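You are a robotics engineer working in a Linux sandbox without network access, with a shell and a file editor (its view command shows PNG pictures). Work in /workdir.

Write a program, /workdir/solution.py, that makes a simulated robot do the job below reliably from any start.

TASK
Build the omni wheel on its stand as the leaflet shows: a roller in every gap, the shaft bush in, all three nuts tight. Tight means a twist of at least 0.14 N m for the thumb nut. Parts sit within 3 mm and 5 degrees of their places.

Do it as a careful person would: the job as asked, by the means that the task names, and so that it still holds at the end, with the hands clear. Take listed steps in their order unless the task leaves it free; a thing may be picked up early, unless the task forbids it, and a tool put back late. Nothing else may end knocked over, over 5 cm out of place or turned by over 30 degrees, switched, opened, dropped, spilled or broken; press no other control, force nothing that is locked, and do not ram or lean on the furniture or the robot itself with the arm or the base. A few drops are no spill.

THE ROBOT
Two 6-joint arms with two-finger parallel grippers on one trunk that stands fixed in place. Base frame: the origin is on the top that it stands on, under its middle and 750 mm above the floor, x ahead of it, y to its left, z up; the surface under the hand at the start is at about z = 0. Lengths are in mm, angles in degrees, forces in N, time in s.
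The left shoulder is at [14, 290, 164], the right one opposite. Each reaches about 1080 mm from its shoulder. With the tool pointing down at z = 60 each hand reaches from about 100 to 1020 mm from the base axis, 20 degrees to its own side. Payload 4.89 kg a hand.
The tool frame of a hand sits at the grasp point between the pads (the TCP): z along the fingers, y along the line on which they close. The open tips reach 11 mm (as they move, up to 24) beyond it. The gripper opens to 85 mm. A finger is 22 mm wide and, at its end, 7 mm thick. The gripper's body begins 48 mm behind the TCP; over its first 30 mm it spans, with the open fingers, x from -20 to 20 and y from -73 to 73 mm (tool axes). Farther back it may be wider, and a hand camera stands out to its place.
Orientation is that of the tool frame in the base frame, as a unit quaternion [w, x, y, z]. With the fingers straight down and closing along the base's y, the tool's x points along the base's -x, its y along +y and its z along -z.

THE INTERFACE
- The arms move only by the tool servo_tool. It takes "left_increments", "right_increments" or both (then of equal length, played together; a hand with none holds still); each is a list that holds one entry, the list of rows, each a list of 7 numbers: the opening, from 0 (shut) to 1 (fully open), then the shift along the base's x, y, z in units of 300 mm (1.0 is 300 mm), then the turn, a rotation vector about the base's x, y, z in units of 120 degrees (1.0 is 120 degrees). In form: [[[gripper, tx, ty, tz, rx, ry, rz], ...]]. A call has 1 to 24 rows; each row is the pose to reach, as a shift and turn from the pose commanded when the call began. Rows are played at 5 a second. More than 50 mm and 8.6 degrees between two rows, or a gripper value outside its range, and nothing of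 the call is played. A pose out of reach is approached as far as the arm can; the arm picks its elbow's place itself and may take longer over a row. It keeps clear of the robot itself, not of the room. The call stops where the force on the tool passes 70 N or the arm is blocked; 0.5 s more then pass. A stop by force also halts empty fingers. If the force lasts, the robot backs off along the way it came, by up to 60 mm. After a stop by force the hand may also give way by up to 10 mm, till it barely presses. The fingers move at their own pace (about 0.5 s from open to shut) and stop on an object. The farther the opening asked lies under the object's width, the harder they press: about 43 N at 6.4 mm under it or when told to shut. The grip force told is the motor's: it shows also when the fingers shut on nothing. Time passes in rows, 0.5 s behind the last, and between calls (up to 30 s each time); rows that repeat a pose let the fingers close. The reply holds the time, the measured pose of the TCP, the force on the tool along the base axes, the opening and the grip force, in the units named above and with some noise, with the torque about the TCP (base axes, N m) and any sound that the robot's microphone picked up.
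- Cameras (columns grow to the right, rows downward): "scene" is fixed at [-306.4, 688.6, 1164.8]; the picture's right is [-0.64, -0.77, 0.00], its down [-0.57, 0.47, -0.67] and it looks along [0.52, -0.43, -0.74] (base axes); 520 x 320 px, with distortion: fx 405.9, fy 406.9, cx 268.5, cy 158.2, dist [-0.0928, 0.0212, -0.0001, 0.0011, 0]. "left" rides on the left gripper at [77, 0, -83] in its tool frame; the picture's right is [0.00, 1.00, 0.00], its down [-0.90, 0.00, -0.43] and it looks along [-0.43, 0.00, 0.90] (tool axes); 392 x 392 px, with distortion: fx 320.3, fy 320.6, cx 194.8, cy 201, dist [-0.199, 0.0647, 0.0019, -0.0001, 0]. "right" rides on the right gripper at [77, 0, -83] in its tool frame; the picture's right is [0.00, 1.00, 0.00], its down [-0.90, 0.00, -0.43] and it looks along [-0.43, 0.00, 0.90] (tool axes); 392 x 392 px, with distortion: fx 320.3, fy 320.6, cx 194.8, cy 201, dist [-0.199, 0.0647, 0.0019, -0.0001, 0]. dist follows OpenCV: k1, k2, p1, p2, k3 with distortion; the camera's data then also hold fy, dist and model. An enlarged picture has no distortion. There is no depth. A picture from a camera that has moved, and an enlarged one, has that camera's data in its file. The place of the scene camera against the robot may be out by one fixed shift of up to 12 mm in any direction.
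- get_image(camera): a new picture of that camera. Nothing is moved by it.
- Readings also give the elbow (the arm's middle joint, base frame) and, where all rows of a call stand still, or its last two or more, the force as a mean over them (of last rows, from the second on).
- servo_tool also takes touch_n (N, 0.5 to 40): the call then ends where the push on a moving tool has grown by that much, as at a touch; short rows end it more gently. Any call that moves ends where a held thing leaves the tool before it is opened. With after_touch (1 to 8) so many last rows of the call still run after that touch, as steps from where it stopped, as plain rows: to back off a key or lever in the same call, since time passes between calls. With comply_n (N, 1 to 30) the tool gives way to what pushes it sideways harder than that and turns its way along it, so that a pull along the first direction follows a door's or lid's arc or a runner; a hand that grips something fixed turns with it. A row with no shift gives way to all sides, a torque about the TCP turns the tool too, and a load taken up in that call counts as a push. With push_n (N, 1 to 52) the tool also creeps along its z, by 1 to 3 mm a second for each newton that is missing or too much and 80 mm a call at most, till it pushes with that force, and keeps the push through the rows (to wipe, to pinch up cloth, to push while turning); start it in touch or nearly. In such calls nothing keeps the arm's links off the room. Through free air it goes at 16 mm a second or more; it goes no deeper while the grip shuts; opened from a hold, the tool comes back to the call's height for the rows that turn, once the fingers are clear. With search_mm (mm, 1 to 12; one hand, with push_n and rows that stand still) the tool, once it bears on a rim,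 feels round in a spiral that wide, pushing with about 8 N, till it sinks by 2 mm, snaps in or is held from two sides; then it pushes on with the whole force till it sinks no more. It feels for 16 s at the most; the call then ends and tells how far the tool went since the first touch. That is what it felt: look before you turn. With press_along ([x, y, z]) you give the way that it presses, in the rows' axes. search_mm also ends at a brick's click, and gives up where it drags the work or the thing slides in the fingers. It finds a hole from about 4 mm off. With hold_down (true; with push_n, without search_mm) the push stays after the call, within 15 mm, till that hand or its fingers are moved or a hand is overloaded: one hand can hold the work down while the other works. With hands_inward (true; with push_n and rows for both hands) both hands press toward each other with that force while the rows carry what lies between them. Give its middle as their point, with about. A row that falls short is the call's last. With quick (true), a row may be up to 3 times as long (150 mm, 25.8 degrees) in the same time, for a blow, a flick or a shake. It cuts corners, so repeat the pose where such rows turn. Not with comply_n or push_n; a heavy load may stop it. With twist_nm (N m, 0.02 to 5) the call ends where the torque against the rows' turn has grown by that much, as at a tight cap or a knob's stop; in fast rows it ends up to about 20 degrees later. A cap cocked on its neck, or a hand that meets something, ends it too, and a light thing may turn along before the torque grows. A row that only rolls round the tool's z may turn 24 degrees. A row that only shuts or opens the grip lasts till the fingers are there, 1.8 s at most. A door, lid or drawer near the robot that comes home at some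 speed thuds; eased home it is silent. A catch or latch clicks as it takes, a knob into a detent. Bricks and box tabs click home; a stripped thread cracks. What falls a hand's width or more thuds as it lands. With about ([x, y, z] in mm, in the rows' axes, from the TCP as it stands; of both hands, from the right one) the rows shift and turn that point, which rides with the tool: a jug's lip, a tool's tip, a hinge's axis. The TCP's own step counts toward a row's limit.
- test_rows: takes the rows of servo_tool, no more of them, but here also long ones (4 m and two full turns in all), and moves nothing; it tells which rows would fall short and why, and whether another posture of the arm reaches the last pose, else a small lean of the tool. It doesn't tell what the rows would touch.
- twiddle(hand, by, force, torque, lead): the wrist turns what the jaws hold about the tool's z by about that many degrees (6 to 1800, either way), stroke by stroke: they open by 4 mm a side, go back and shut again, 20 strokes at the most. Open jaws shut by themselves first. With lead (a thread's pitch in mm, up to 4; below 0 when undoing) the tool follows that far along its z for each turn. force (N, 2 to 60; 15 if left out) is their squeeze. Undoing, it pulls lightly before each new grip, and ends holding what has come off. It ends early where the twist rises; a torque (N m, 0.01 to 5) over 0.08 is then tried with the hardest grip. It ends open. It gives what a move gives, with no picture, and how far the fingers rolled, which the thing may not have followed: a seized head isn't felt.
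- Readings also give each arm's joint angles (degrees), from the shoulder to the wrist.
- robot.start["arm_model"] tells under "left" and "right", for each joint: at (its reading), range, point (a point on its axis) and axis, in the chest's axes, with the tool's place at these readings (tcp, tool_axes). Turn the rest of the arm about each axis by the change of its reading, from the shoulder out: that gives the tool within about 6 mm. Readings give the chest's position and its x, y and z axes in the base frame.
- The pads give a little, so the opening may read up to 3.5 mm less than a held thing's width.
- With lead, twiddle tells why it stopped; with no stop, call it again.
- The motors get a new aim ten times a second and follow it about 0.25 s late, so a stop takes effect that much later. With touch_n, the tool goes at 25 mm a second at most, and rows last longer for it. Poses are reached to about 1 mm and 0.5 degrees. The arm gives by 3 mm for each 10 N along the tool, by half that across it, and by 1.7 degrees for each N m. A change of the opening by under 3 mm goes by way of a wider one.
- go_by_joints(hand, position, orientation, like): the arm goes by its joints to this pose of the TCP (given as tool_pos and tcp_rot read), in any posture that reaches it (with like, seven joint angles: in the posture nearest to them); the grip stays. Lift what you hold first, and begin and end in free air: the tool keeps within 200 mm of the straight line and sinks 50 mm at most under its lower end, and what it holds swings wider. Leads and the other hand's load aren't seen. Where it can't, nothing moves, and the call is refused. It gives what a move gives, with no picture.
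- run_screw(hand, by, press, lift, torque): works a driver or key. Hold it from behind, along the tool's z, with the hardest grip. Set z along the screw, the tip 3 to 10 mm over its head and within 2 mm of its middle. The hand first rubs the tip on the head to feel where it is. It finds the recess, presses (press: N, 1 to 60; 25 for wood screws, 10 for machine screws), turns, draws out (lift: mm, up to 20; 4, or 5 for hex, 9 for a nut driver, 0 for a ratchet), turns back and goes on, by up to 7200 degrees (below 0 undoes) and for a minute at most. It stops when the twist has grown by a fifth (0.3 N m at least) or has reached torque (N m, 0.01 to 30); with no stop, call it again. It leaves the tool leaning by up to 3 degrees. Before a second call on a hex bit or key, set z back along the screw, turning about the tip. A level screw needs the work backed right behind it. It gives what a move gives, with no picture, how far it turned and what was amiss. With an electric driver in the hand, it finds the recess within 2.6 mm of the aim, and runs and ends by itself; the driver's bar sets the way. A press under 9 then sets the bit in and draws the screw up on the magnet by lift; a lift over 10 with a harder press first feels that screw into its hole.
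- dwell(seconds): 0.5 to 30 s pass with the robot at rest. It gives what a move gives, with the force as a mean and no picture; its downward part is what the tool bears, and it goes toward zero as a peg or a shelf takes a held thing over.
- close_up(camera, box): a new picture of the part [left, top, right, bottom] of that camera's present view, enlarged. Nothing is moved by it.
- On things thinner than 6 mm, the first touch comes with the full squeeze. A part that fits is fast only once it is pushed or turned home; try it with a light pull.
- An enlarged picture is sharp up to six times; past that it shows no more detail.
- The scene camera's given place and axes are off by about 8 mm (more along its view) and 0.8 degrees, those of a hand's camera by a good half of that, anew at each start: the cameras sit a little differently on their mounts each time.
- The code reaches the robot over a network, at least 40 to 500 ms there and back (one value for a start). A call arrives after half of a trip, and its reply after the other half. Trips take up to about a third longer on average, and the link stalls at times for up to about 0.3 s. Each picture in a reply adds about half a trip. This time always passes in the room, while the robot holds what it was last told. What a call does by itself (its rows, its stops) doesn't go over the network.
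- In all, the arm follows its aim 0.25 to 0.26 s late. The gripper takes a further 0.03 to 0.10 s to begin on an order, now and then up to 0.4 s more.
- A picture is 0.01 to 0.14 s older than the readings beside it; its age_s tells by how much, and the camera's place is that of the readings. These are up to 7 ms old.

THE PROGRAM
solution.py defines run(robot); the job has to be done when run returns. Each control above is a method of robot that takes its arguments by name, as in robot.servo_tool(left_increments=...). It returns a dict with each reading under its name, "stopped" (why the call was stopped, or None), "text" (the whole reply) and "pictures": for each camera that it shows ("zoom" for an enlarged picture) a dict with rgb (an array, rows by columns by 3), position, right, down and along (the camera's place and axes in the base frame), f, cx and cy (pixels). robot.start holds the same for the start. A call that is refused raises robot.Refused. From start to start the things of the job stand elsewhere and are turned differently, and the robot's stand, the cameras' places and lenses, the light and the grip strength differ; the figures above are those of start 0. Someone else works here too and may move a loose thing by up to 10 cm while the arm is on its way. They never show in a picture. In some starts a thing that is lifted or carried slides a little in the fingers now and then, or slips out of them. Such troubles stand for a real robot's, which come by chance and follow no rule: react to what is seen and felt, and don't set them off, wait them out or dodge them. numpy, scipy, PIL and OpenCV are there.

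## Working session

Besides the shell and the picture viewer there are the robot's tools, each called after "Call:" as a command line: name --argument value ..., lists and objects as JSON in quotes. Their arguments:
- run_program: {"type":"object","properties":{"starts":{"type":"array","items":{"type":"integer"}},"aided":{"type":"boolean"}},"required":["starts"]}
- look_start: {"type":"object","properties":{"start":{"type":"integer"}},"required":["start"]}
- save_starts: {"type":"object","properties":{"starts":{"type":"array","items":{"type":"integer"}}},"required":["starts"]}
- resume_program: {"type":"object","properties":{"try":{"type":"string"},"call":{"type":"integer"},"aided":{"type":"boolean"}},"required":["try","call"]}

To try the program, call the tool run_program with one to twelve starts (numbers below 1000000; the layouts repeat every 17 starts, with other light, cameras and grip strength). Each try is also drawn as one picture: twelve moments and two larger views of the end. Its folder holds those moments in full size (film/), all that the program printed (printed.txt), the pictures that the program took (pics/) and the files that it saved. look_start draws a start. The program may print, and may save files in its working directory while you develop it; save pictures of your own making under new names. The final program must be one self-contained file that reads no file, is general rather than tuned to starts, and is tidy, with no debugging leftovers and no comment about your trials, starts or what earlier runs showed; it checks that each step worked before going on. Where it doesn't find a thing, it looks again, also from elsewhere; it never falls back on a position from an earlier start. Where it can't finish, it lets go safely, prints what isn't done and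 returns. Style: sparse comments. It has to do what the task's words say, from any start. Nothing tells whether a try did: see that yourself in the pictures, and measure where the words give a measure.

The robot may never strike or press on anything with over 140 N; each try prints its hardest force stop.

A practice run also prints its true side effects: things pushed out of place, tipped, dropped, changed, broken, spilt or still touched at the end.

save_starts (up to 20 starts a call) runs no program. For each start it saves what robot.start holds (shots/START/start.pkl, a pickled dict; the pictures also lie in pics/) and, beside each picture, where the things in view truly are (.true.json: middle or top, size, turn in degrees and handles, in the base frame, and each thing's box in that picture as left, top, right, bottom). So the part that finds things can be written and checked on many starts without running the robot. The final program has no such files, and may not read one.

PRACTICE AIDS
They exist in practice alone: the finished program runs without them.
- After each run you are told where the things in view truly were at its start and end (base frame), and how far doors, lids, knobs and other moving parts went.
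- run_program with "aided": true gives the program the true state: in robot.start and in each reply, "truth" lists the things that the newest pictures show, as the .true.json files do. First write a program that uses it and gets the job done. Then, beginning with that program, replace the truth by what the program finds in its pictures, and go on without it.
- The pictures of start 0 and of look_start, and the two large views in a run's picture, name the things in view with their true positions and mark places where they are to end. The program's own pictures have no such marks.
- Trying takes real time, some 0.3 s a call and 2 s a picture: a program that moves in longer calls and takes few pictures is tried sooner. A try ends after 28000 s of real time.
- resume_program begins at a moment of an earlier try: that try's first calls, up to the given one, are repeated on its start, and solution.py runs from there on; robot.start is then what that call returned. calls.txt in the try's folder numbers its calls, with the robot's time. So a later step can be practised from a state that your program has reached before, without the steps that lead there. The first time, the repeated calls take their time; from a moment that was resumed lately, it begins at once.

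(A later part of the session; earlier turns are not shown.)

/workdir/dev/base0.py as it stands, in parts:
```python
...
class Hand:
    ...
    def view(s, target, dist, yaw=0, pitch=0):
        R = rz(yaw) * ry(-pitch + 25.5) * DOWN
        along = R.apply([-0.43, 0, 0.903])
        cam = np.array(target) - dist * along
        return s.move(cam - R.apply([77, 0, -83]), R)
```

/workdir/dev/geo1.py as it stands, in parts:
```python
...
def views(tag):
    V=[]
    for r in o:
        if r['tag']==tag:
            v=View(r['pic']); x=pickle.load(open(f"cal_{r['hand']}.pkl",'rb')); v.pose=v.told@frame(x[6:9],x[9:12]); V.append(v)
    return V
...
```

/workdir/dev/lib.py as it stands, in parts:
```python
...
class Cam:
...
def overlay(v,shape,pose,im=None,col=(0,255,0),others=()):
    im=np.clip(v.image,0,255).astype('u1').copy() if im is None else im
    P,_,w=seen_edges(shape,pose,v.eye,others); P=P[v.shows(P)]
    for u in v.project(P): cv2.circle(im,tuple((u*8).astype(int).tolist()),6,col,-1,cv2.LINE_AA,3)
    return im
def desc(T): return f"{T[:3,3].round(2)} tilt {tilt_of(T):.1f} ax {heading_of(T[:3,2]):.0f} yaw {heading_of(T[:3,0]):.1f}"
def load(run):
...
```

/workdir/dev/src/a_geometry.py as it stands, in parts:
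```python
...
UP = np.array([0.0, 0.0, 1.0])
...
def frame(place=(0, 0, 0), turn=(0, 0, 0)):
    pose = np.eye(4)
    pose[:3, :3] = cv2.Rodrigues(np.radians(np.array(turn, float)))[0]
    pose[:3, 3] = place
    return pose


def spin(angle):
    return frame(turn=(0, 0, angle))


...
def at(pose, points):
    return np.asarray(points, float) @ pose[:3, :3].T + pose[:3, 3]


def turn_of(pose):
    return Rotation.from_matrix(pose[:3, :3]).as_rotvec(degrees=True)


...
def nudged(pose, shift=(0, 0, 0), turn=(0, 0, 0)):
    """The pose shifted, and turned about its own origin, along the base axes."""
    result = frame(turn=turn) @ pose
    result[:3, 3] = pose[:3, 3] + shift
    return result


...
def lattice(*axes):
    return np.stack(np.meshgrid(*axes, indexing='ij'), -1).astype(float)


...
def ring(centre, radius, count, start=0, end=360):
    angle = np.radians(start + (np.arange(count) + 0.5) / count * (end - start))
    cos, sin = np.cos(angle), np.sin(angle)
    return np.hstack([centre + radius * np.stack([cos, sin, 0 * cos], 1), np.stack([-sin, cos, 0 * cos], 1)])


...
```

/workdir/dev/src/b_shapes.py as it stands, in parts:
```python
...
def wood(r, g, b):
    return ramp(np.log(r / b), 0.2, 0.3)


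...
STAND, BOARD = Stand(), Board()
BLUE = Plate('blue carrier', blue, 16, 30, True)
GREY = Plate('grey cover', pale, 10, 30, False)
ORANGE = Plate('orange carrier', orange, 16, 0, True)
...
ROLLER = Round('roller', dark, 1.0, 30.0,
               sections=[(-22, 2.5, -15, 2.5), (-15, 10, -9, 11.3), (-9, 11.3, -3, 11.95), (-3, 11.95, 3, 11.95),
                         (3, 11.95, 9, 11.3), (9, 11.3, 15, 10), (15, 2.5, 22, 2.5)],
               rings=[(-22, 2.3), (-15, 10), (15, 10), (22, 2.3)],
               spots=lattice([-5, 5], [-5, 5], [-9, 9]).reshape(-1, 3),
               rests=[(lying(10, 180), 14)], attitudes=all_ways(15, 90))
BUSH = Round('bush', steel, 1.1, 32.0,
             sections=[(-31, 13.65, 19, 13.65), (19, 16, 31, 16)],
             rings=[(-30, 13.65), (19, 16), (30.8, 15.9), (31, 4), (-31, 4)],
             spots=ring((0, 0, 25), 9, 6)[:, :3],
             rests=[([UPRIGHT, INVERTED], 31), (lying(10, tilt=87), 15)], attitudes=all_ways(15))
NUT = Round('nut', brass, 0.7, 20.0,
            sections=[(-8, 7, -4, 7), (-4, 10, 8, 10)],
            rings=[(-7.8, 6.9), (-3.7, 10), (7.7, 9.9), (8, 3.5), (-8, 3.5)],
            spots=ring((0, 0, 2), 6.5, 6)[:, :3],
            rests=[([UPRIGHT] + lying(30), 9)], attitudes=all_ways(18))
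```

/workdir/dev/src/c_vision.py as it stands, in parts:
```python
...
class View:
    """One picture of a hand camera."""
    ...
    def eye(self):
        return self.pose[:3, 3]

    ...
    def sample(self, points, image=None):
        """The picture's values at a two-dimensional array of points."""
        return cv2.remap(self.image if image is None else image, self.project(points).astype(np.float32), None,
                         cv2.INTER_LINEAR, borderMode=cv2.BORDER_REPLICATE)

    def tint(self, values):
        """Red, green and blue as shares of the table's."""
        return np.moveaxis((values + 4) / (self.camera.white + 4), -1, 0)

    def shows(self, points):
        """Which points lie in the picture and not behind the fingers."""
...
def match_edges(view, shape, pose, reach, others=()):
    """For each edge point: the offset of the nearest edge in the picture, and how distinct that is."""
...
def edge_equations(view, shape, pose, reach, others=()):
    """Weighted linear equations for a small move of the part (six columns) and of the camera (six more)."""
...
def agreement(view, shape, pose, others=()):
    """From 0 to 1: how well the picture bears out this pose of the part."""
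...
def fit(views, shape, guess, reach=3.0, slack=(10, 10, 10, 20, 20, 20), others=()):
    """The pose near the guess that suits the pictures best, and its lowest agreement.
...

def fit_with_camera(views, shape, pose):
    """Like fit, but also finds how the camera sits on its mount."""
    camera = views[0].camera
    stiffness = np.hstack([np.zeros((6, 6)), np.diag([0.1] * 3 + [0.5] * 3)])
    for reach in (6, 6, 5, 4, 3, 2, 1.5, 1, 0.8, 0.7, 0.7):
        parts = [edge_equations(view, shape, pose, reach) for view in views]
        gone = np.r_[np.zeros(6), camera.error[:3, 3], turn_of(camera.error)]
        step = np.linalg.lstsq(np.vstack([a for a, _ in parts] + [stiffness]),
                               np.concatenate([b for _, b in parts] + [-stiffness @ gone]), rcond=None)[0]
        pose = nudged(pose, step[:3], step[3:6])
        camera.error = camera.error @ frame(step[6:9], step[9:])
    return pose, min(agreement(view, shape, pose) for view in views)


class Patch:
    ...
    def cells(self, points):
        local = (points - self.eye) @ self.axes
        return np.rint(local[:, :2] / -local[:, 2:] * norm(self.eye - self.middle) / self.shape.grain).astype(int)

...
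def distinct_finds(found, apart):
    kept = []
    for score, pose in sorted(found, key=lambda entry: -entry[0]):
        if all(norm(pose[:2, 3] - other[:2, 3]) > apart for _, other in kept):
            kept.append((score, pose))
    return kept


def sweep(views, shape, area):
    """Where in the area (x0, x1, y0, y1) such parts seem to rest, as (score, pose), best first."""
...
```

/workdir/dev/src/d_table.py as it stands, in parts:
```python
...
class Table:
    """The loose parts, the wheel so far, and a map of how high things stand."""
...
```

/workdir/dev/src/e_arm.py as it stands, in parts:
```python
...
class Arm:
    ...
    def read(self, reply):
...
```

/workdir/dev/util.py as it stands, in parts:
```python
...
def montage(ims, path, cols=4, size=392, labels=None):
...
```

View /workdir/start0/pics/000_scene.png

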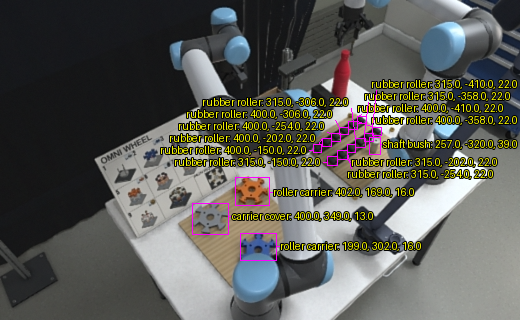

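```bash
cd /workdir/dev; cat util.py; ls ../runs; ls ../runs/009_start1; cat > t2.py <<'E'
from lib import *
for r in ('009_start14','009_start15'):
    V=load(r); ks=sorted(V)[:6]
    montage([V[k].rgb for k in (ks[2],ks[1],ks[0],ks[3],ks[4],ks[5])],f'/tmp/m_{r}.png',3,392)
E
python3 t2.py
```

```text
import numpy as np, cv2
from PIL import Image
def montage(ims, path, cols=4, size=392, labels=None):
    rows=(len(ims)+cols-1)//cols
    W=np.zeros((rows*size,cols*size,3),np.uint8)
    for i,im in enumerate(ims):
        if im.ndim==2: im=np.dstack([im]*3)
        im=cv2.resize(np.ascontiguousarray(im),(size,size),interpolation=cv2.INTER_CUBIC if size>im.shape[0] else cv2.INTER_AREA)
        if labels is not None: cv2.putText(im,str(labels[i]),(3,14),0,.45,(0,255,0),1)
        W[(i//cols)*size:(i//cols+1)*size,(i%cols)*size:(i%cols+1)*size]=im
    Image.fromarray(W).save(path)
003_start0
004_start0
005_start0
005_start1
005_start2
005_start3
005_start4
005_start5
005_start6
005_start7
005_start8
006_start10
006_start11
006_start12
006_start13
006_start14
006_start15
006_start16
006_start9
007_start0
008_start0
009_start1
009_start14
009_start15
009_start5
calls.txt
film
film.png
log.txt
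pics
printed.txt
solution.py
views.pkl
```

View /tmp/m_009_start14.png

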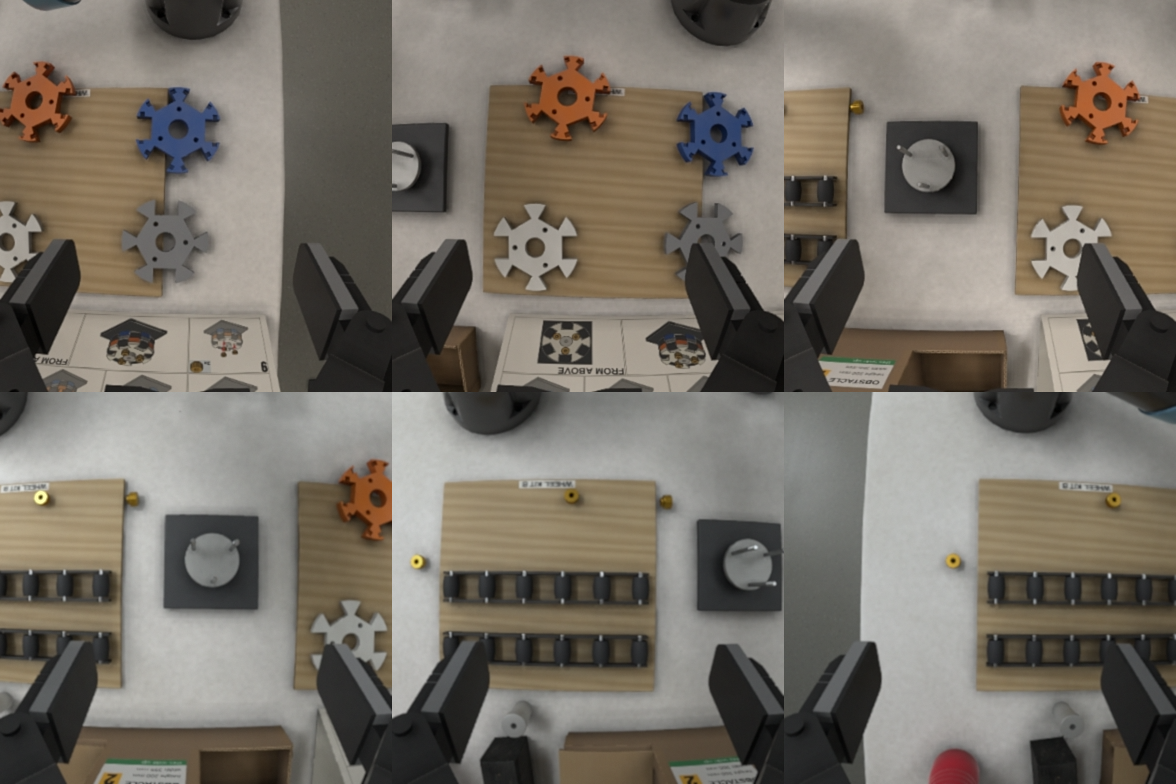

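View /tmp/m_009_start15.png

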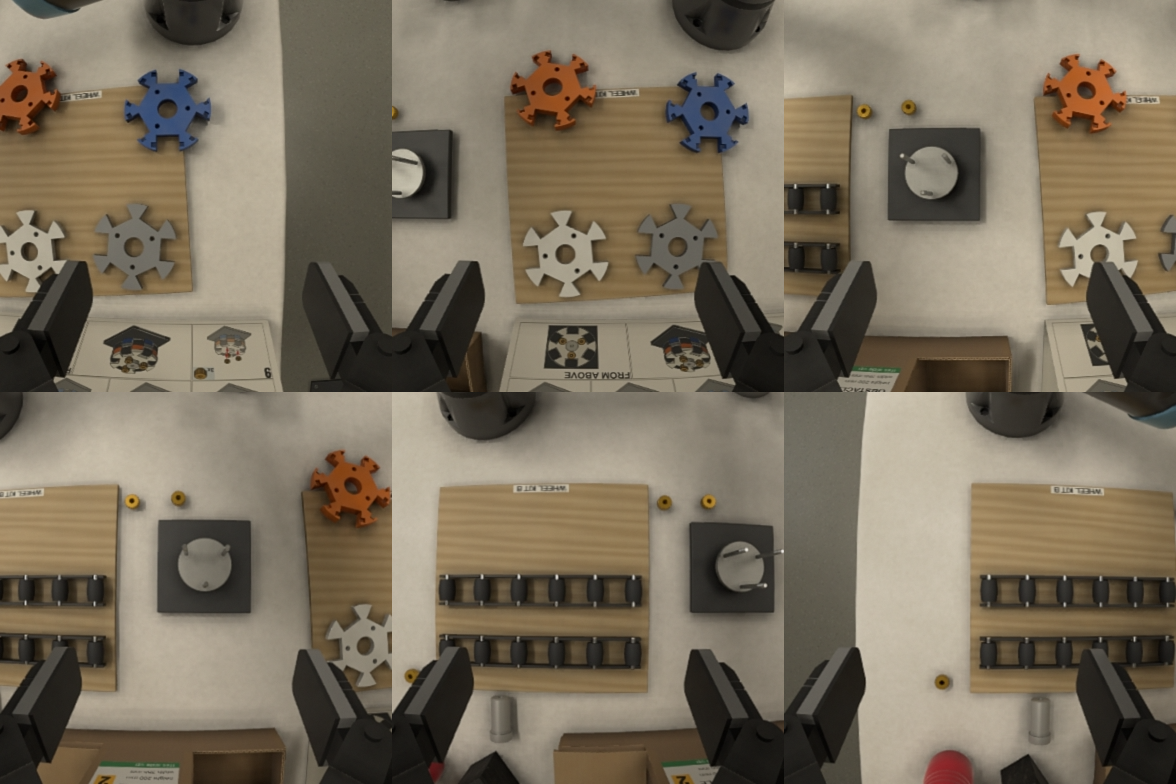

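```bash
cd /workdir/dev; cat ../runs/009_start14/log.txt | grep -v test_rows | head -20; cat > t2.py <<'E'
from lib import *
def fwc(views, shape, pose, reaches):
    camera = views[0].camera
    stiffness = np.hstack([np.zeros((6, 6)), np.diag([0.1] * 3 + [0.5] * 3)])
    for reach in reaches:
        parts = [edge_equations(view, shape, pose, reach) for view in views]
        gone = np.r_[np.zeros(6), camera.error[:3, 3], turn_of(camera.error)]
        step = np.linalg.lstsq(np.vstack([a for a, _ in parts] + [stiffness]),
                               np.concatenate([b for _, b in parts] + [-stiffness @ gone]), rcond=None)[0]
        pose = nudged(pose, step[:3], step[3:6])
        camera.error = camera.error @ frame(step[6:9], step[9:])
    return pose, min(agreement(view, shape, pose) for view in views)
rng=np.random.default_rng(0)
for r in (14,1,5,15):
    V=load(f'009_start{r}'); ks=sorted(V)
    S=sweep([V[k] for k in ks[:6]],STAND,(150,550,-250,200))[0][1]
    for hand in ('left','right'):
        W=[V[k] for k in ks[6:] if V[k].r['hand']==hand and norm(V[k].r['target']-S[:3,3])<1]
        c=Cam(); c.white=W[0].camera.white
        for v in W: v.camera=c
        res=[]
        for t in range(6):
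            c.error=frame(rng.normal(0,3,3)*(t>0),rng.normal(0,.3,3)*(t>0))
            T,s=fwc(W,STAND,nudged(S,rng.normal(0,4,3)*(t>0)),(20,20,16,12,9,6,5,4,3,2,1.5,1,.8,.7))
            T=max([T@spin(y) for y in (0,90,180,270)],key=lambda p:sum(agreement(v,STAND,p) for v in W))
            T,s=fwc(W,STAND,T,(3,2,1.5,1,.8,.7,.7))
            res.append(round(s,2))
            if t==0: print(r,hand,len(W),desc(S),'->',desc(T),c.error[:3,3],turn_of(c.error))
        print('   ',np.array(res))
E
time python3 t2.py
```

```text
[12] [330.59 -44.41  42.  ] tilt 0.0 ax 0 yaw 0.0
[36] left [329.9  -48.98  29.62] tilt 1.2 ax -149 yaw -3.1 0.16498672362930497 [10.54 11.81 -0.48] [ 1.14 -1.62  2.19] [-1.14  0.34 -2.05]
[53]    plate 5 [228.66 190.4   19.67] tilt 0.8 ax 31 yaw 79.8 0.10399776523103005 [ 8.03  8.27 -0.93] [ 0.69 -1.22  1.7 ]
[80] right [329.77 -49.82  34.68] tilt 0.0 ax -62 yaw 0.0 0.7835586376132918 [-4.62  4.96  0.51] [ 0.39 -0.31 -0.71] [-0.3   0.32  0.51]
[95]    plate 3 [227.7  191.47  21.32] tilt 3.8 ax -179 yaw 76.9 0.15770591556055483 [-8.83  7.09 -0.51] [0.96 0.38 0.86]Traceback (most recent call last):
  File "/workdir/dev/t2.py", line 18, in <module>
    W=[V[k] for k in ks[6:] if V[k].r['hand']==hand and norm(V[k].r['target']-S[:3,3])<1]
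                                                             ~~~~~~~~~~~~~~~~^~~~~~~~
TypeError: unsupported operand type(s) for -: 'NoneType' and 'float'

real	0m2.947s
user	0m3.052s
sys	0m0.080s
```

```bash
cd /workdir/dev; sed -i "s/if V\[k\].r\['hand'\]==hand and/if V[k].r['hand']==hand and V[k].r['target'] is not None and/" t2.py; time python3 t2.py
```

```text
14 left 6 [330.59 -44.41  42.  ] tilt 0.0 ax 0 yaw 0.0 -> [329.91 -50.59  33.55] tilt 0.0 ax -125 yaw -0.2 [ 3.71  9.44 -3.94] [ 0.05 -0.18 -0.64]
    [0.74 0.74 0.74 0.74 0.74 0.74]
14 right 6 [330.59 -44.41  42.  ] tilt 0.0 ax 0 yaw 0.0 -> [329.77 -49.82  34.69] tilt 0.0 ax -62 yaw 0.0 [-4.62  4.96  0.51] [ 0.39 -0.31 -0.71]
    [0.78 0.78 0.78 0.78 0.78 0.78]Traceback (most recent call last):
  File "/workdir/dev/t2.py", line 19, in <module>
    c=Cam(); c.white=W[0].camera.white
                     ~^^^
IndexError: list index out of range

real	0m9.482s
user	0m13.819s
sys	0m0.032s
```

```bash
cd /workdir/dev; sed -i "s/S\[:3,3\])<1\]/S[:3,3])<25]/" t2.py; time python3 t2.py
```

```text
14 left 6 [330.59 -44.41  42.  ] tilt 0.0 ax 0 yaw 0.0 -> [329.91 -50.59  33.55] tilt 0.0 ax -125 yaw -0.2 [ 3.71  9.44 -3.94] [ 0.05 -0.18 -0.64]
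    [0.74 0.74 0.74 0.74 0.74 0.74]
14 right 6 [330.59 -44.41  42.  ] tilt 0.0 ax 0 yaw 0.0 -> [329.77 -49.82  34.69] tilt 0.0 ax -62 yaw 0.0 [-4.62  4.96  0.51] [ 0.39 -0.31 -0.71]
    [0.78 0.78 0.78 0.78 0.78 0.78]
1 left 6 [323.99 -44.41  34.  ] tilt 0.0 ax 0 yaw 0.0 -> [329.6  -49.98  34.03] tilt 0.1 ax -108 yaw -0.5 [ 1.53 -1.29 -4.3 ] [ 0.31 -0.44  0.64]
    [0.74 0.74 0.73 0.74 0.73 0.73]
1 right 6 [323.99 -44.41  34.  ] tilt 0.0 ax 0 yaw 0.0 -> [329.97 -49.18  35.34] tilt 0.2 ax -85 yaw 0.0 [-0.41  6.04 -3.78] [ 0.17 -0.53  0.12]
    [0.74 0.74 0.74 0.74 0.74 0.74]
5 left 6 [332.79  -7.01  38.  ] tilt 0.0 ax 0 yaw 0.0 -> [330.47  -0.18  33.29] tilt 0.2 ax -78 yaw -0.0 [ 7.33  1.59 -2.24] [0.31 0.22 0.13]
    [0.74 0.74 0.03 0.74 0.74 0.74]
5 right 6 [332.79  -7.01  38.  ] tilt 0.0 ax 0 yaw 0.0 -> [329.58  -0.13  34.61] tilt 0.2 ax -76 yaw -0.4 [1.2  0.39 1.1 ] [-0.49  0.53  0.55]
    [0.75 0.75 0.75 0.75 0.75 0.75]
15 left 6 [332.79 -53.21  38.  ] tilt 0.0 ax 0 yaw 0.0 -> [330.21 -49.86  34.3 ] tilt 0.2 ax 8 yaw 0.1 [-1.33 -1.16 -5.69] [ 0.04 -0.08 -0.34]
    [0.74 0.74 0.74 0.73 0.73 0.73]
15 right 6 [332.79 -53.21  38.  ] tilt 0.0 ax 0 yaw 0.0 -> [329.65 -50.33  34.5 ] tilt 0.1 ax -57 yaw 0.2 [ 2.82  0.95 -4.42] [ 0.33  0.07 -0.57]
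    [0.78 0.78 0.78 0.78 0.78 0.78]
real	0m27.637s
user	0m45.020s
sys	0m0.040s
```

```bash
cd /workdir/dev; python3 - <<'E'
import re
p='src/c_vision.py'; s=open(p).read()
s=s.replace('''def fit_with_camera(views, shape, pose):''','''def fit_with_camera(views, shape, pose, reach):''')
s=s.replace('''    for reach in (6, 6, 5, 4, 3, 2, 1.5, 1, 0.8, 0.7, 0.7):''','''    for reach in np.geomspace(reach, 0.7, 14):''')
open(p,'w').write(s)
E
cat > t3.py <<'E'
from lib import *
import sys
def calibrated(r):
    V=load(f'009_start{r}'); ks=sorted(V); O=[V[k] for k in ks[:6]]
    S=sweep(O,STAND,(150,550,-250,200))[0][1]
    for hand in ('left','right'):
        W=[V[k] for k in ks[6:] if V[k].r['hand']==hand and V[k].r['target'] is not None and norm(V[k].r['target']-S[:3,3])<25]
        c=Cam(); c.white=W[0].camera.white
        for v in V.values():
            if v.r['hand']==hand: v.camera=c
        T,s=fit_with_camera(W,STAND,S,22)
        T=max([T@spin(y) for y in (0,90,180,270)],key=lambda p:sum(agreement(v,STAND,p) for v in W))
        T,s=fit_with_camera(W,STAND,T,2)
        c.camera_shift=np.array([0,0,34-T[2,3]])
    return O,T,V
if __name__=='__main__':
  for r in (1,5,14,15):
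    O,T,V=calibrated(r)
    t=time.time()
    B=sweep(O,BOARD,(150,520,-500,500)); print(r,[(round(float(s),2),desc(p)) for s,p in B[:3]],time.time()-t)
    for sh,n in ((ROLLER,15),(BUSH,5),(NUT,5),(GREY,4),(BLUE,2),(ORANGE,2)):
        t=time.time(); F=sweep(O,sh,(100,640,-640,640))
        print('  ',sh.name,np.array([s for s,p in F[:n]]),round(time.time()-t,1))
        if sh is BUSH: print('     ',[desc(p) for s,p in F[:3]])
    ims=[]
    for v in O:
        im=None
        for s,p in B[:2]: im=overlay(v,BOARD,p,im)
        ims.append(im)
    montage(ims,f'/tmp/b{r}.png',3,392)
E
time python3 t3.py
```

```text
1 [(0.24, '[ 346. -324.    4.] tilt 0.0 ax 0 yaw -1.5'), (0.19, '[398.   245.33   8.  ] tilt 0.0 ax 0 yaw -3.0')] 2.586127519607544
   roller [0.45 0.41 0.38 0.38 0.36 0.31 0.3  0.3  0.28 0.26 0.26 0.24 0.21 0.21 0.2 ] 11.1
   bush [0.37 0.37 0.35 0.35 0.35] 17.4
      ['[553.15 196.14  23.  ] tilt 87.0 ax 90 yaw 90.0', '[ 450.5  -439.23   19.  ] tilt 87.0 ax -90 yaw -90.0', '[ 443.9  -470.03   15.  ] tilt 87.0 ax 180 yaw 180.0']
   nut [0.71 0.71 0.47 0.14] 2.9
   grey cover [0.56 0.37 0.13] 10.1
   blue carrier [0.51] 3.0
   orange carrier [0.37] 1.8
5 [(0.21, '[402. 320.  12.] tilt 0.0 ax 0 yaw 3.0'), (0.21, '[ 366.   -245.33    4.  ] tilt 0.0 ax 0 yaw -1.5')] 2.468623638153076
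   roller [0.34 0.34 0.33 0.33 0.33 0.31 0.31 0.31 0.3  0.28 0.28 0.26 0.23 0.22 0.22] 10.2
   bush [0.37 0.37 0.36 0.36 0.35] 17.6
      ['[ 492.3  -150.98   23.  ] tilt 87.0 ax 90 yaw 90.0', '[364.35 -51.41  15.  ] tilt 87.0 ax 0 yaw 0.0', '[ 226.5  -407.33   19.  ] tilt 87.0 ax -90 yaw -90.0']
   nut [0.65 0.6  0.5 ] 2.6
   grey cover [0.6  0.56 0.13 0.12] 10.0
   blue carrier [0.54] 3.4
   orange carrier [0.4] 2.6
14 [(0.24, '[ 356. -324.    4.] tilt 0.0 ax 0 yaw 0.0'), (0.22, '[372.   241.33  12.  ] tilt 0.0 ax 0 yaw 0.0')] 2.565101385116577
   roller [0.39 0.38 0.37 0.34 0.33 0.31 0.31 0.29 0.26 0.25 0.23 0.22 0.22 0.22 0.22] 11.2
   bush [0.36 0.36 0.36 0.35 0.35] 19.1
      ['[ 371.3  -190.58   19.  ] tilt 87.0 ax 0 yaw 0.0', '[364.35   0.86  19.  ] tilt 87.0 ax 0 yaw 0.0', '[574.05  12.96  15.  ] tilt 87.0 ax 90 yaw 90.0']
   nut [0.66 0.44 0.43] 3.3
   grey cover [0.46 0.43 0.12] 10.2
   blue carrier [0.54] 3.3
   orange carrier [0.38] 3.1
15 [(0.29, '[ 346. -344.    4.] tilt 0.0 ax 0 yaw -1.5'), (0.18, '[364.   241.33   4.  ] tilt 0.0 ax 0 yaw 1.5')] 2.64835524559021
   roller [0.39 0.39 0.36 0.36 0.36 0.35 0.35 0.32 0.31 0.31 0.29 0.25 0.22 0.22 0.21] 10.8
   bush [0.42 0.36 0.35 0.35 0.35] 17.2
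      ['[ 546.55 -385.33   19.  ] tilt 87.0 ax 0 yaw 0.0', '[554.25 198.34  23.  ] tilt 87.0 ax 90 yaw 90.0', '[ 445.   -434.83   35.  ] tilt 0.0 ax 0 yaw 0.0']
   nut [0.75 0.75 0.64 0.12] 2.8
   grey cover [0.52 0.4 ] 10.4
   blue carrier [0.52] 3.2
   orange carrier [0.27] 1.8
real	3m36.478s
user	3m40.440s
sys	0m0.148s
```

View /tmp/b5.png

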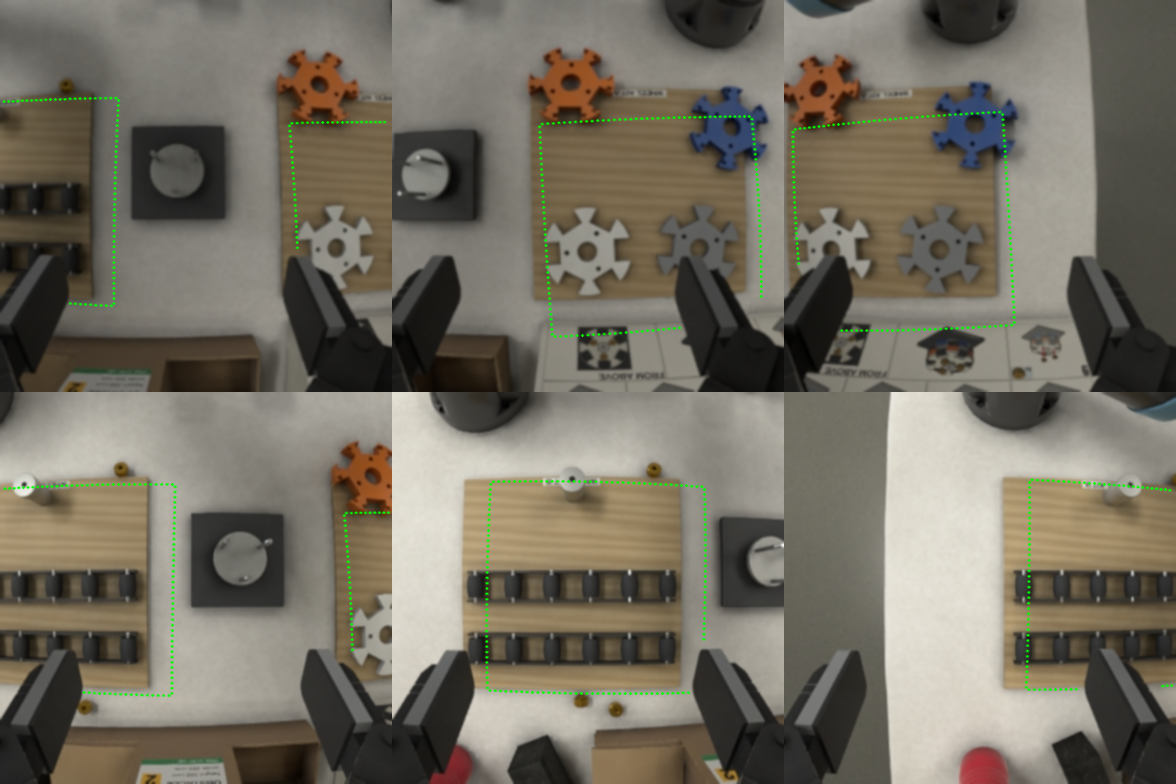

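```bash
cd /workdir/dev; cat > t4.py <<'E'
from t3 import *
import pickle
for r in (1,5,14,15):
    O,T,V=calibrated(r)
    pickle.dump(([(v.r['pic'],v.camera.error,v.camera.white,v.camera.camera_shift,v.width) for v in O],T),open(f'/tmp/ov{r}.pkl','wb'))
E
python3 t4.py
cat >> lib.py <<'E'
def ov(r):
    L,T=pickle.load(open(f'/tmp/ov{r}.pkl','rb')); O=[]
    for pic,e,w,s,wd in L:
        c=Cam(); c.error,c.white,c.camera_shift=e,w,s; v=View(pic,c,wd); v.rgb=pic['rgb']; O.append(v)
    return O,T
E
cat > t4.py <<'E'
from lib import *
G=Table.GRID
ims=[]
for r in (1,5,14,15):
    O,T=ov(r)
    tot=0;n=0;col=0
    for v in O:
        sh=v.shows(G[::2,::2]+8*UP).repeat(2,0).repeat(2,1); val=v.sample(G+8*UP)
        tot=tot+sh*wood(*v.tint(val)); n=n+sh; col=col+sh[...,None]*val*180/v.camera.white
    m=((tot-0.5*n)/np.maximum(n,1)).astype(np.float32)
    st=np.arange(-210,211,2.0); L=lattice(st,st,[0])[:,:,0]
    best=[]
    for yaw in np.arange(-20,21,2):
        loc=np.abs(at(spin(-yaw),L)); d=np.minimum(150-loc[...,0],155-loc[...,1])
        tpl=(np.sign(d)*(np.abs(d)<14)).astype(np.float32)
        sc=cv2.filter2D(m,-1,tpl/np.abs(tpl).sum())
        for side in (1,-1):
            s=sc*(G[...,1]*side>0); i=np.unravel_index(s.argmax(),s.shape); best.append((s[i],frame(G[i]+8*UP)@spin(yaw)))
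    B=distinct_finds(best,250)
    im=np.clip(col/np.maximum(n,1)[...,None],0,255).astype('u1').copy()
    for s,p in B:
        p2,a=fit([v for v in O if norm(v.eye[:2]-p[:2,3])<300],BOARD,p,5,(9,9,.01,.01,.01,5)); print(r,round(float(s),2),desc(p),'->',desc(p2),round(a,2))
        for q in at(p2,BOARD.edges[:,:3]): i,j=Table().cells(q) if 0 else np.rint((q[:2]-G[0,0,:2])/2).astype(int); im[i,j]=(0,255,0)
        if p[1,3]<0:
            F=sweep(O,ROLLER,(250,520,-550,-50))[:12]
            R=np.array([at(inv(p2),fit([v for v in O if v.shows(q[None,:3,3])[0]],ROLLER,q)[0][:3,3]) for s,q in F]); R=R[np.lexsort((R[:,1],R[:,0]>45))]; print(R.T)
    ims.append(im[60:400,40:700])
Image.fromarray(np.vstack([np.hstack(ims[:2]),np.hstack(ims[2:])])).save('/tmp/p.png')
E
time python3 t4.py
```

```text
1 0.4 [ 360. -328.    8.] tilt 0.0 ax 0 yaw 0.0 -> [ 359.98 -328.13    8.  ] tilt 0.0 ax -89 yaw -0.1 0.61
[[   3.99    3.79    3.99    4.29    4.06    3.86   86.73   88.28   88.04   88.9    86.27   88.08]
 [-130.9   -78.8   -26.78   25.28   76.96  129.04 -131.11  -77.02  -26.47   26.3    77.12  129.26]
 [  13.76   13.57   13.99   13.43   14.96   15.75   21.17   15.83   12.84   14.24   17.64   15.38]]
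1 0.3 [352. 244.   8.] tilt 0.0 ax 0 yaw -4.0 -> [354.18 245.27   8.  ] tilt 0.0 ax 114 yaw -5.1 0.39
5 0.39 [ 358. -280.    8.] tilt 0.0 ax 0 yaw 0.0 -> [ 359.69 -280.81    8.  ] tilt 0.0 ax -74 yaw -0.4 0.39
[[   4.98    5.3     4.94    4.83    4.39    3.68   88.43   88.55   86.88   88.07   88.05   88.28]
 [-129.53  -77.66  -25.87   26.14   78.32  130.33 -129.31  -77.64  -25.79   26.3    78.33  130.26]
 [  14.93   14.92   14.55   13.95   13.8    12.88   14.83   13.86   13.73   13.03   13.75   12.63]]
5 0.31 [354. 300.   8.] tilt 0.0 ax 0 yaw 0.0 -> [356.07 300.18   8.  ] tilt 0.0 ax 85 yaw 0.8 0.37
14 0.39 [ 358. -330.    8.] tilt 0.0 ax 0 yaw 0.0 -> [ 359.62 -329.6     8.  ] tilt 0.0 ax -93 yaw 0.0 0.52
[[   4.97    3.93    4.09    3.97    4.06    3.79   86.48   87.91   87.77   88.19   86.81   88.16]
 [-129.83  -78.01  -26.07   25.98   77.72  129.7  -130.21  -77.98  -26.08   26.     77.78  129.65]
 [  13.85   14.48   14.5    14.14   15.05   15.54   21.83   14.1    13.93   13.68   16.35   14.78]]
14 0.33 [360. 228.   8.] tilt 0.0 ax 0 yaw 0.0 -> [361.77 227.56   8.  ] tilt 0.0 ax -146 yaw -0.9 0.46
15 0.39 [ 358. -328.    8.] tilt 0.0 ax 0 yaw 0.0 -> [ 359.74 -330.3     8.  ] tilt 0.0 ax -92 yaw 0.1 0.57
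[[   4.55    4.05    4.25    4.29    4.5     4.55   87.64   88.48   88.41   87.91   89.02   89.61]
 [-129.66  -77.78  -25.61   26.22   78.32  130.2  -129.64  -77.55  -25.51   26.59   78.57  130.4 ]
 [  13.57   13.96   13.81   13.65   14.09   14.17   14.08   13.52   13.47   14.14   13.44   13.5 ]]
15 0.33 [356. 256.   8.] tilt 0.0 ax 0 yaw 4.0 -> [356.61 257.01   8.  ] tilt 0.0 ax 145 yaw 3.8 0.44
real	0m15.600s
user	0m15.662s
sys	0m0.164s
```

View /tmp/p.png

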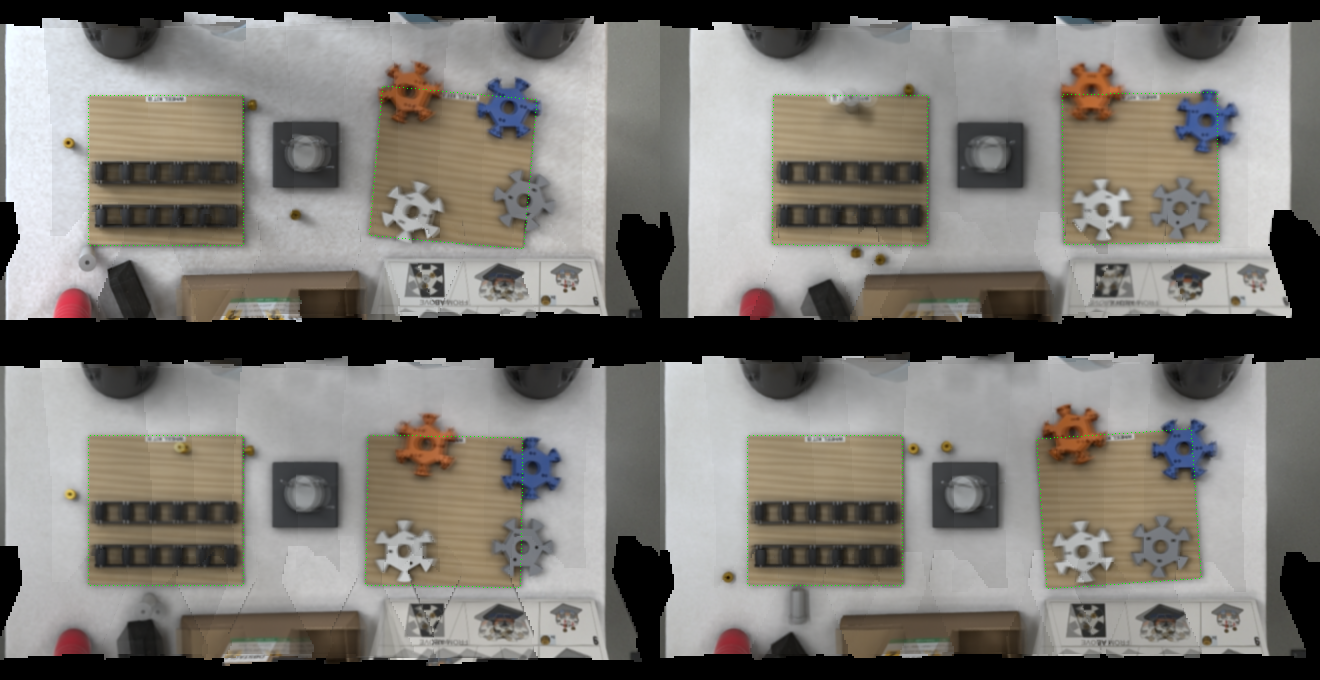

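```bash
cd /workdir/dev; cat > t5.py <<'E'
from lib import *
def agr2(view, shape, pose, others=()):
    P, across, weight, offset, distinct = match_edges(view, shape, pose, 0.8, others)
    if weight.sum() < 8: return 0.0
    slack = max(0.45, 0.8 * norm(pose[:3, 3] - view.eye) / view.focal[0])
    hit = weight * distinct * np.exp(-0.5 * (offset / slack) ** 2)
    facing = (across @ view.pose[:3, :3] @ ring((0,0,0),1,6,0,180)[:, :3].T) ** 4 + 0.02
    edges = (hit @ facing / (weight @ facing)).min()
    spots = at(pose, shape.spots)
    spots = spots[view.shows(spots)]
    colour = shape.colour(*view.tint(view.sample(spots[None]))).mean() if len(spots) else 1
    return edges * min(1, 0.2 + 1.2 * colour)
for r in (1,5,14,15):
    O,T=ov(r)
    for sh,n in ((BUSH,5),(ROLLER,16)):
        t=time.time();F=[]
        rests=sh.rests
        for rest in rests:
            sh.rests=[rest]; F+=sweep(O,sh,(100,640,-640,120))[:40]
        sh.rests=rests
        t1=time.time();R=[]
        for s,p in F:
            W=[v for v in sorted(O,key=lambda v:norm(v.eye[:2]-p[:2,3]))[:3] if v.shows(at(p,sh.edges[:,:3])).mean()>0.8]
            if not W: continue
            q,a=fit(W,sh,p,2,(3,3,3,3,3,9)); R.append((np.mean([agr2(v,sh,q) for v in W]),np.mean([agreement(v,sh,q) for v in W]),s,len(W),q))
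        R.sort(key=lambda e:-e[0])
        print(r,sh.name,round(t1-t,1),round(time.time()-t1,1))
        if sh is BUSH:
            for e in R[:n]: print('   ',np.array(e[:4]),desc(e[4]))
        else: print(np.array([e[:3] for e in R[:n]]).T)
E
time python3 t5.py
```

```text
1 bush 10.3 3.4
    [0.63 0.65 0.37 1.  ] [ 449.7  -439.83   21.48] tilt 89.7 ax -90 yaw -92.6
    [0.57 0.6  0.33 2.  ] [ 363.03 -439.57   11.46] tilt 90.2 ax -89 yaw 100.8
    [0.53 0.57 0.34 1.  ] [ 450.65 -384.11   17.68] tilt 92.1 ax -89 yaw 91.9
    [0.53 0.56 0.35 1.  ] [ 443.62 -469.54   18.85] tilt 88.0 ax 180 yaw 179.5
    [0.5  0.54 0.28 1.  ] [ 449.96 -282.14   22.52] tilt 85.5 ax -90 yaw -90.2
1 roller 6.3 1.7
[[0.68 0.67 0.65 0.64 0.63 0.62 0.54 0.53 0.5  0.48 0.46 0.43 0.42 0.42 0.41 0.39]
 [0.72 0.71 0.71 0.69 0.67 0.77 0.64 0.58 0.67 0.63 0.53 0.68 0.48 0.46 0.45 0.46]
 [0.47 0.41 0.38 0.3  0.4  0.39 0.33 0.31 0.29 0.28 0.26 0.24 0.17 0.16 0.17 0.15]]
5 bush 11.0 4.1
    [0.48 0.53 0.31 2.  ] [ 449.87 -389.02   20.69] tilt 85.9 ax -92 yaw -92.0
    [0.46 0.61 0.36 1.  ] [ 579.91 -220.43   16.7 ] tilt 91.2 ax -89 yaw 91.6
    [0.43 0.44 0.33 2.  ] [ 362.09 -384.37   21.87] tilt 87.6 ax -178 yaw -178.7
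    [0.42 0.54 0.26 1.  ] [ 439.75 -424.47   30.49] tilt 4.4 ax -136 yaw -0.0
    [0.39 0.44 0.32 2.  ] [ 372.68 -420.86    8.71] tilt 87.3 ax 0 yaw -0.5
5 roller 6.4 1.7
[[0.56 0.55 0.55 0.53 0.53 0.5  0.5  0.5  0.47 0.46 0.4  0.38 0.36 0.34 0.3  0.3 ]
 [0.7  0.73 0.67 0.7  0.72 0.7  0.68 0.68 0.67 0.67 0.59 0.64 0.41 0.4  0.39 0.42]
 [0.34 0.25 0.31 0.3  0.32 0.32 0.3  0.28 0.35 0.35 0.28 0.3  0.15 0.18 0.18 0.21]]
14 bush 10.7 4.0
    [0.54 0.64 0.31 1.  ] [ 449.42 -453.25   25.38] tilt 87.4 ax -90 yaw -90.0
    [0.5  0.52 0.27 2.  ] [ 452.18 -380.13    8.79] tilt 84.8 ax 91 yaw 91.1
    [0.46 0.51 0.31 2.  ] [ 539.62 -361.76   31.5 ] tilt 0.6 ax 79 yaw 0.1
    [0.42 0.46 0.29 2.  ] [ 362.53 -381.63   22.11] tilt 85.6 ax -179 yaw -179.1
    [0.42 0.47 0.35 1.  ] [ 443.23 -433.77   34.4 ] tilt 3.1 ax -32 yaw 0.3
14 roller 6.9 1.8
[[0.62 0.62 0.56 0.53 0.52 0.47 0.46 0.46 0.44 0.44 0.42 0.42 0.42 0.39 0.37 0.35]
 [0.75 0.74 0.71 0.7  0.7  0.66 0.68 0.59 0.67 0.64 0.67 0.64 0.53 0.46 0.41 0.4 ]
 [0.38 0.38 0.35 0.32 0.32 0.34 0.29 0.23 0.25 0.27 0.24 0.31 0.18 0.17 0.17 0.17]]
15 bush 11.7 4.2
    [0.59 0.64 0.45 2.  ] [ 546.88 -385.08   15.68] tilt 87.7 ax -0 yaw -0.3
    [0.53 0.56 0.29 2.  ] [ 450.7  -385.52   17.69] tilt 86.0 ax -91 yaw -90.8
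    [0.53 0.64 0.33 1.  ] [ 457.   -453.55   19.32] tilt 86.1 ax -91 yaw -90.5
    [0.47 0.54 0.29 1.  ] [ 496.2  -454.16   22.92] tilt 88.9 ax -92 yaw -90.1
    [0.45 0.52 0.36 1.  ] [ 445.72 -434.41   35.27] tilt 4.4 ax -159 yaw 0.1
15 roller 7.2 1.7
[[0.63 0.6  0.58 0.58 0.57 0.55 0.55 0.54 0.53 0.51 0.5  0.5  0.46 0.43 0.37 0.35]
 [0.77 0.76 0.74 0.74 0.73 0.75 0.74 0.7  0.71 0.7  0.69 0.72 0.51 0.43 0.41 0.46]
 [0.39 0.38 0.35 0.41 0.36 0.34 0.25 0.33 0.33 0.33 0.36 0.3  0.17 0.15 0.15 0.17]]
real	1m33.376s
user	1m33.503s
sys	0m0.056s
```

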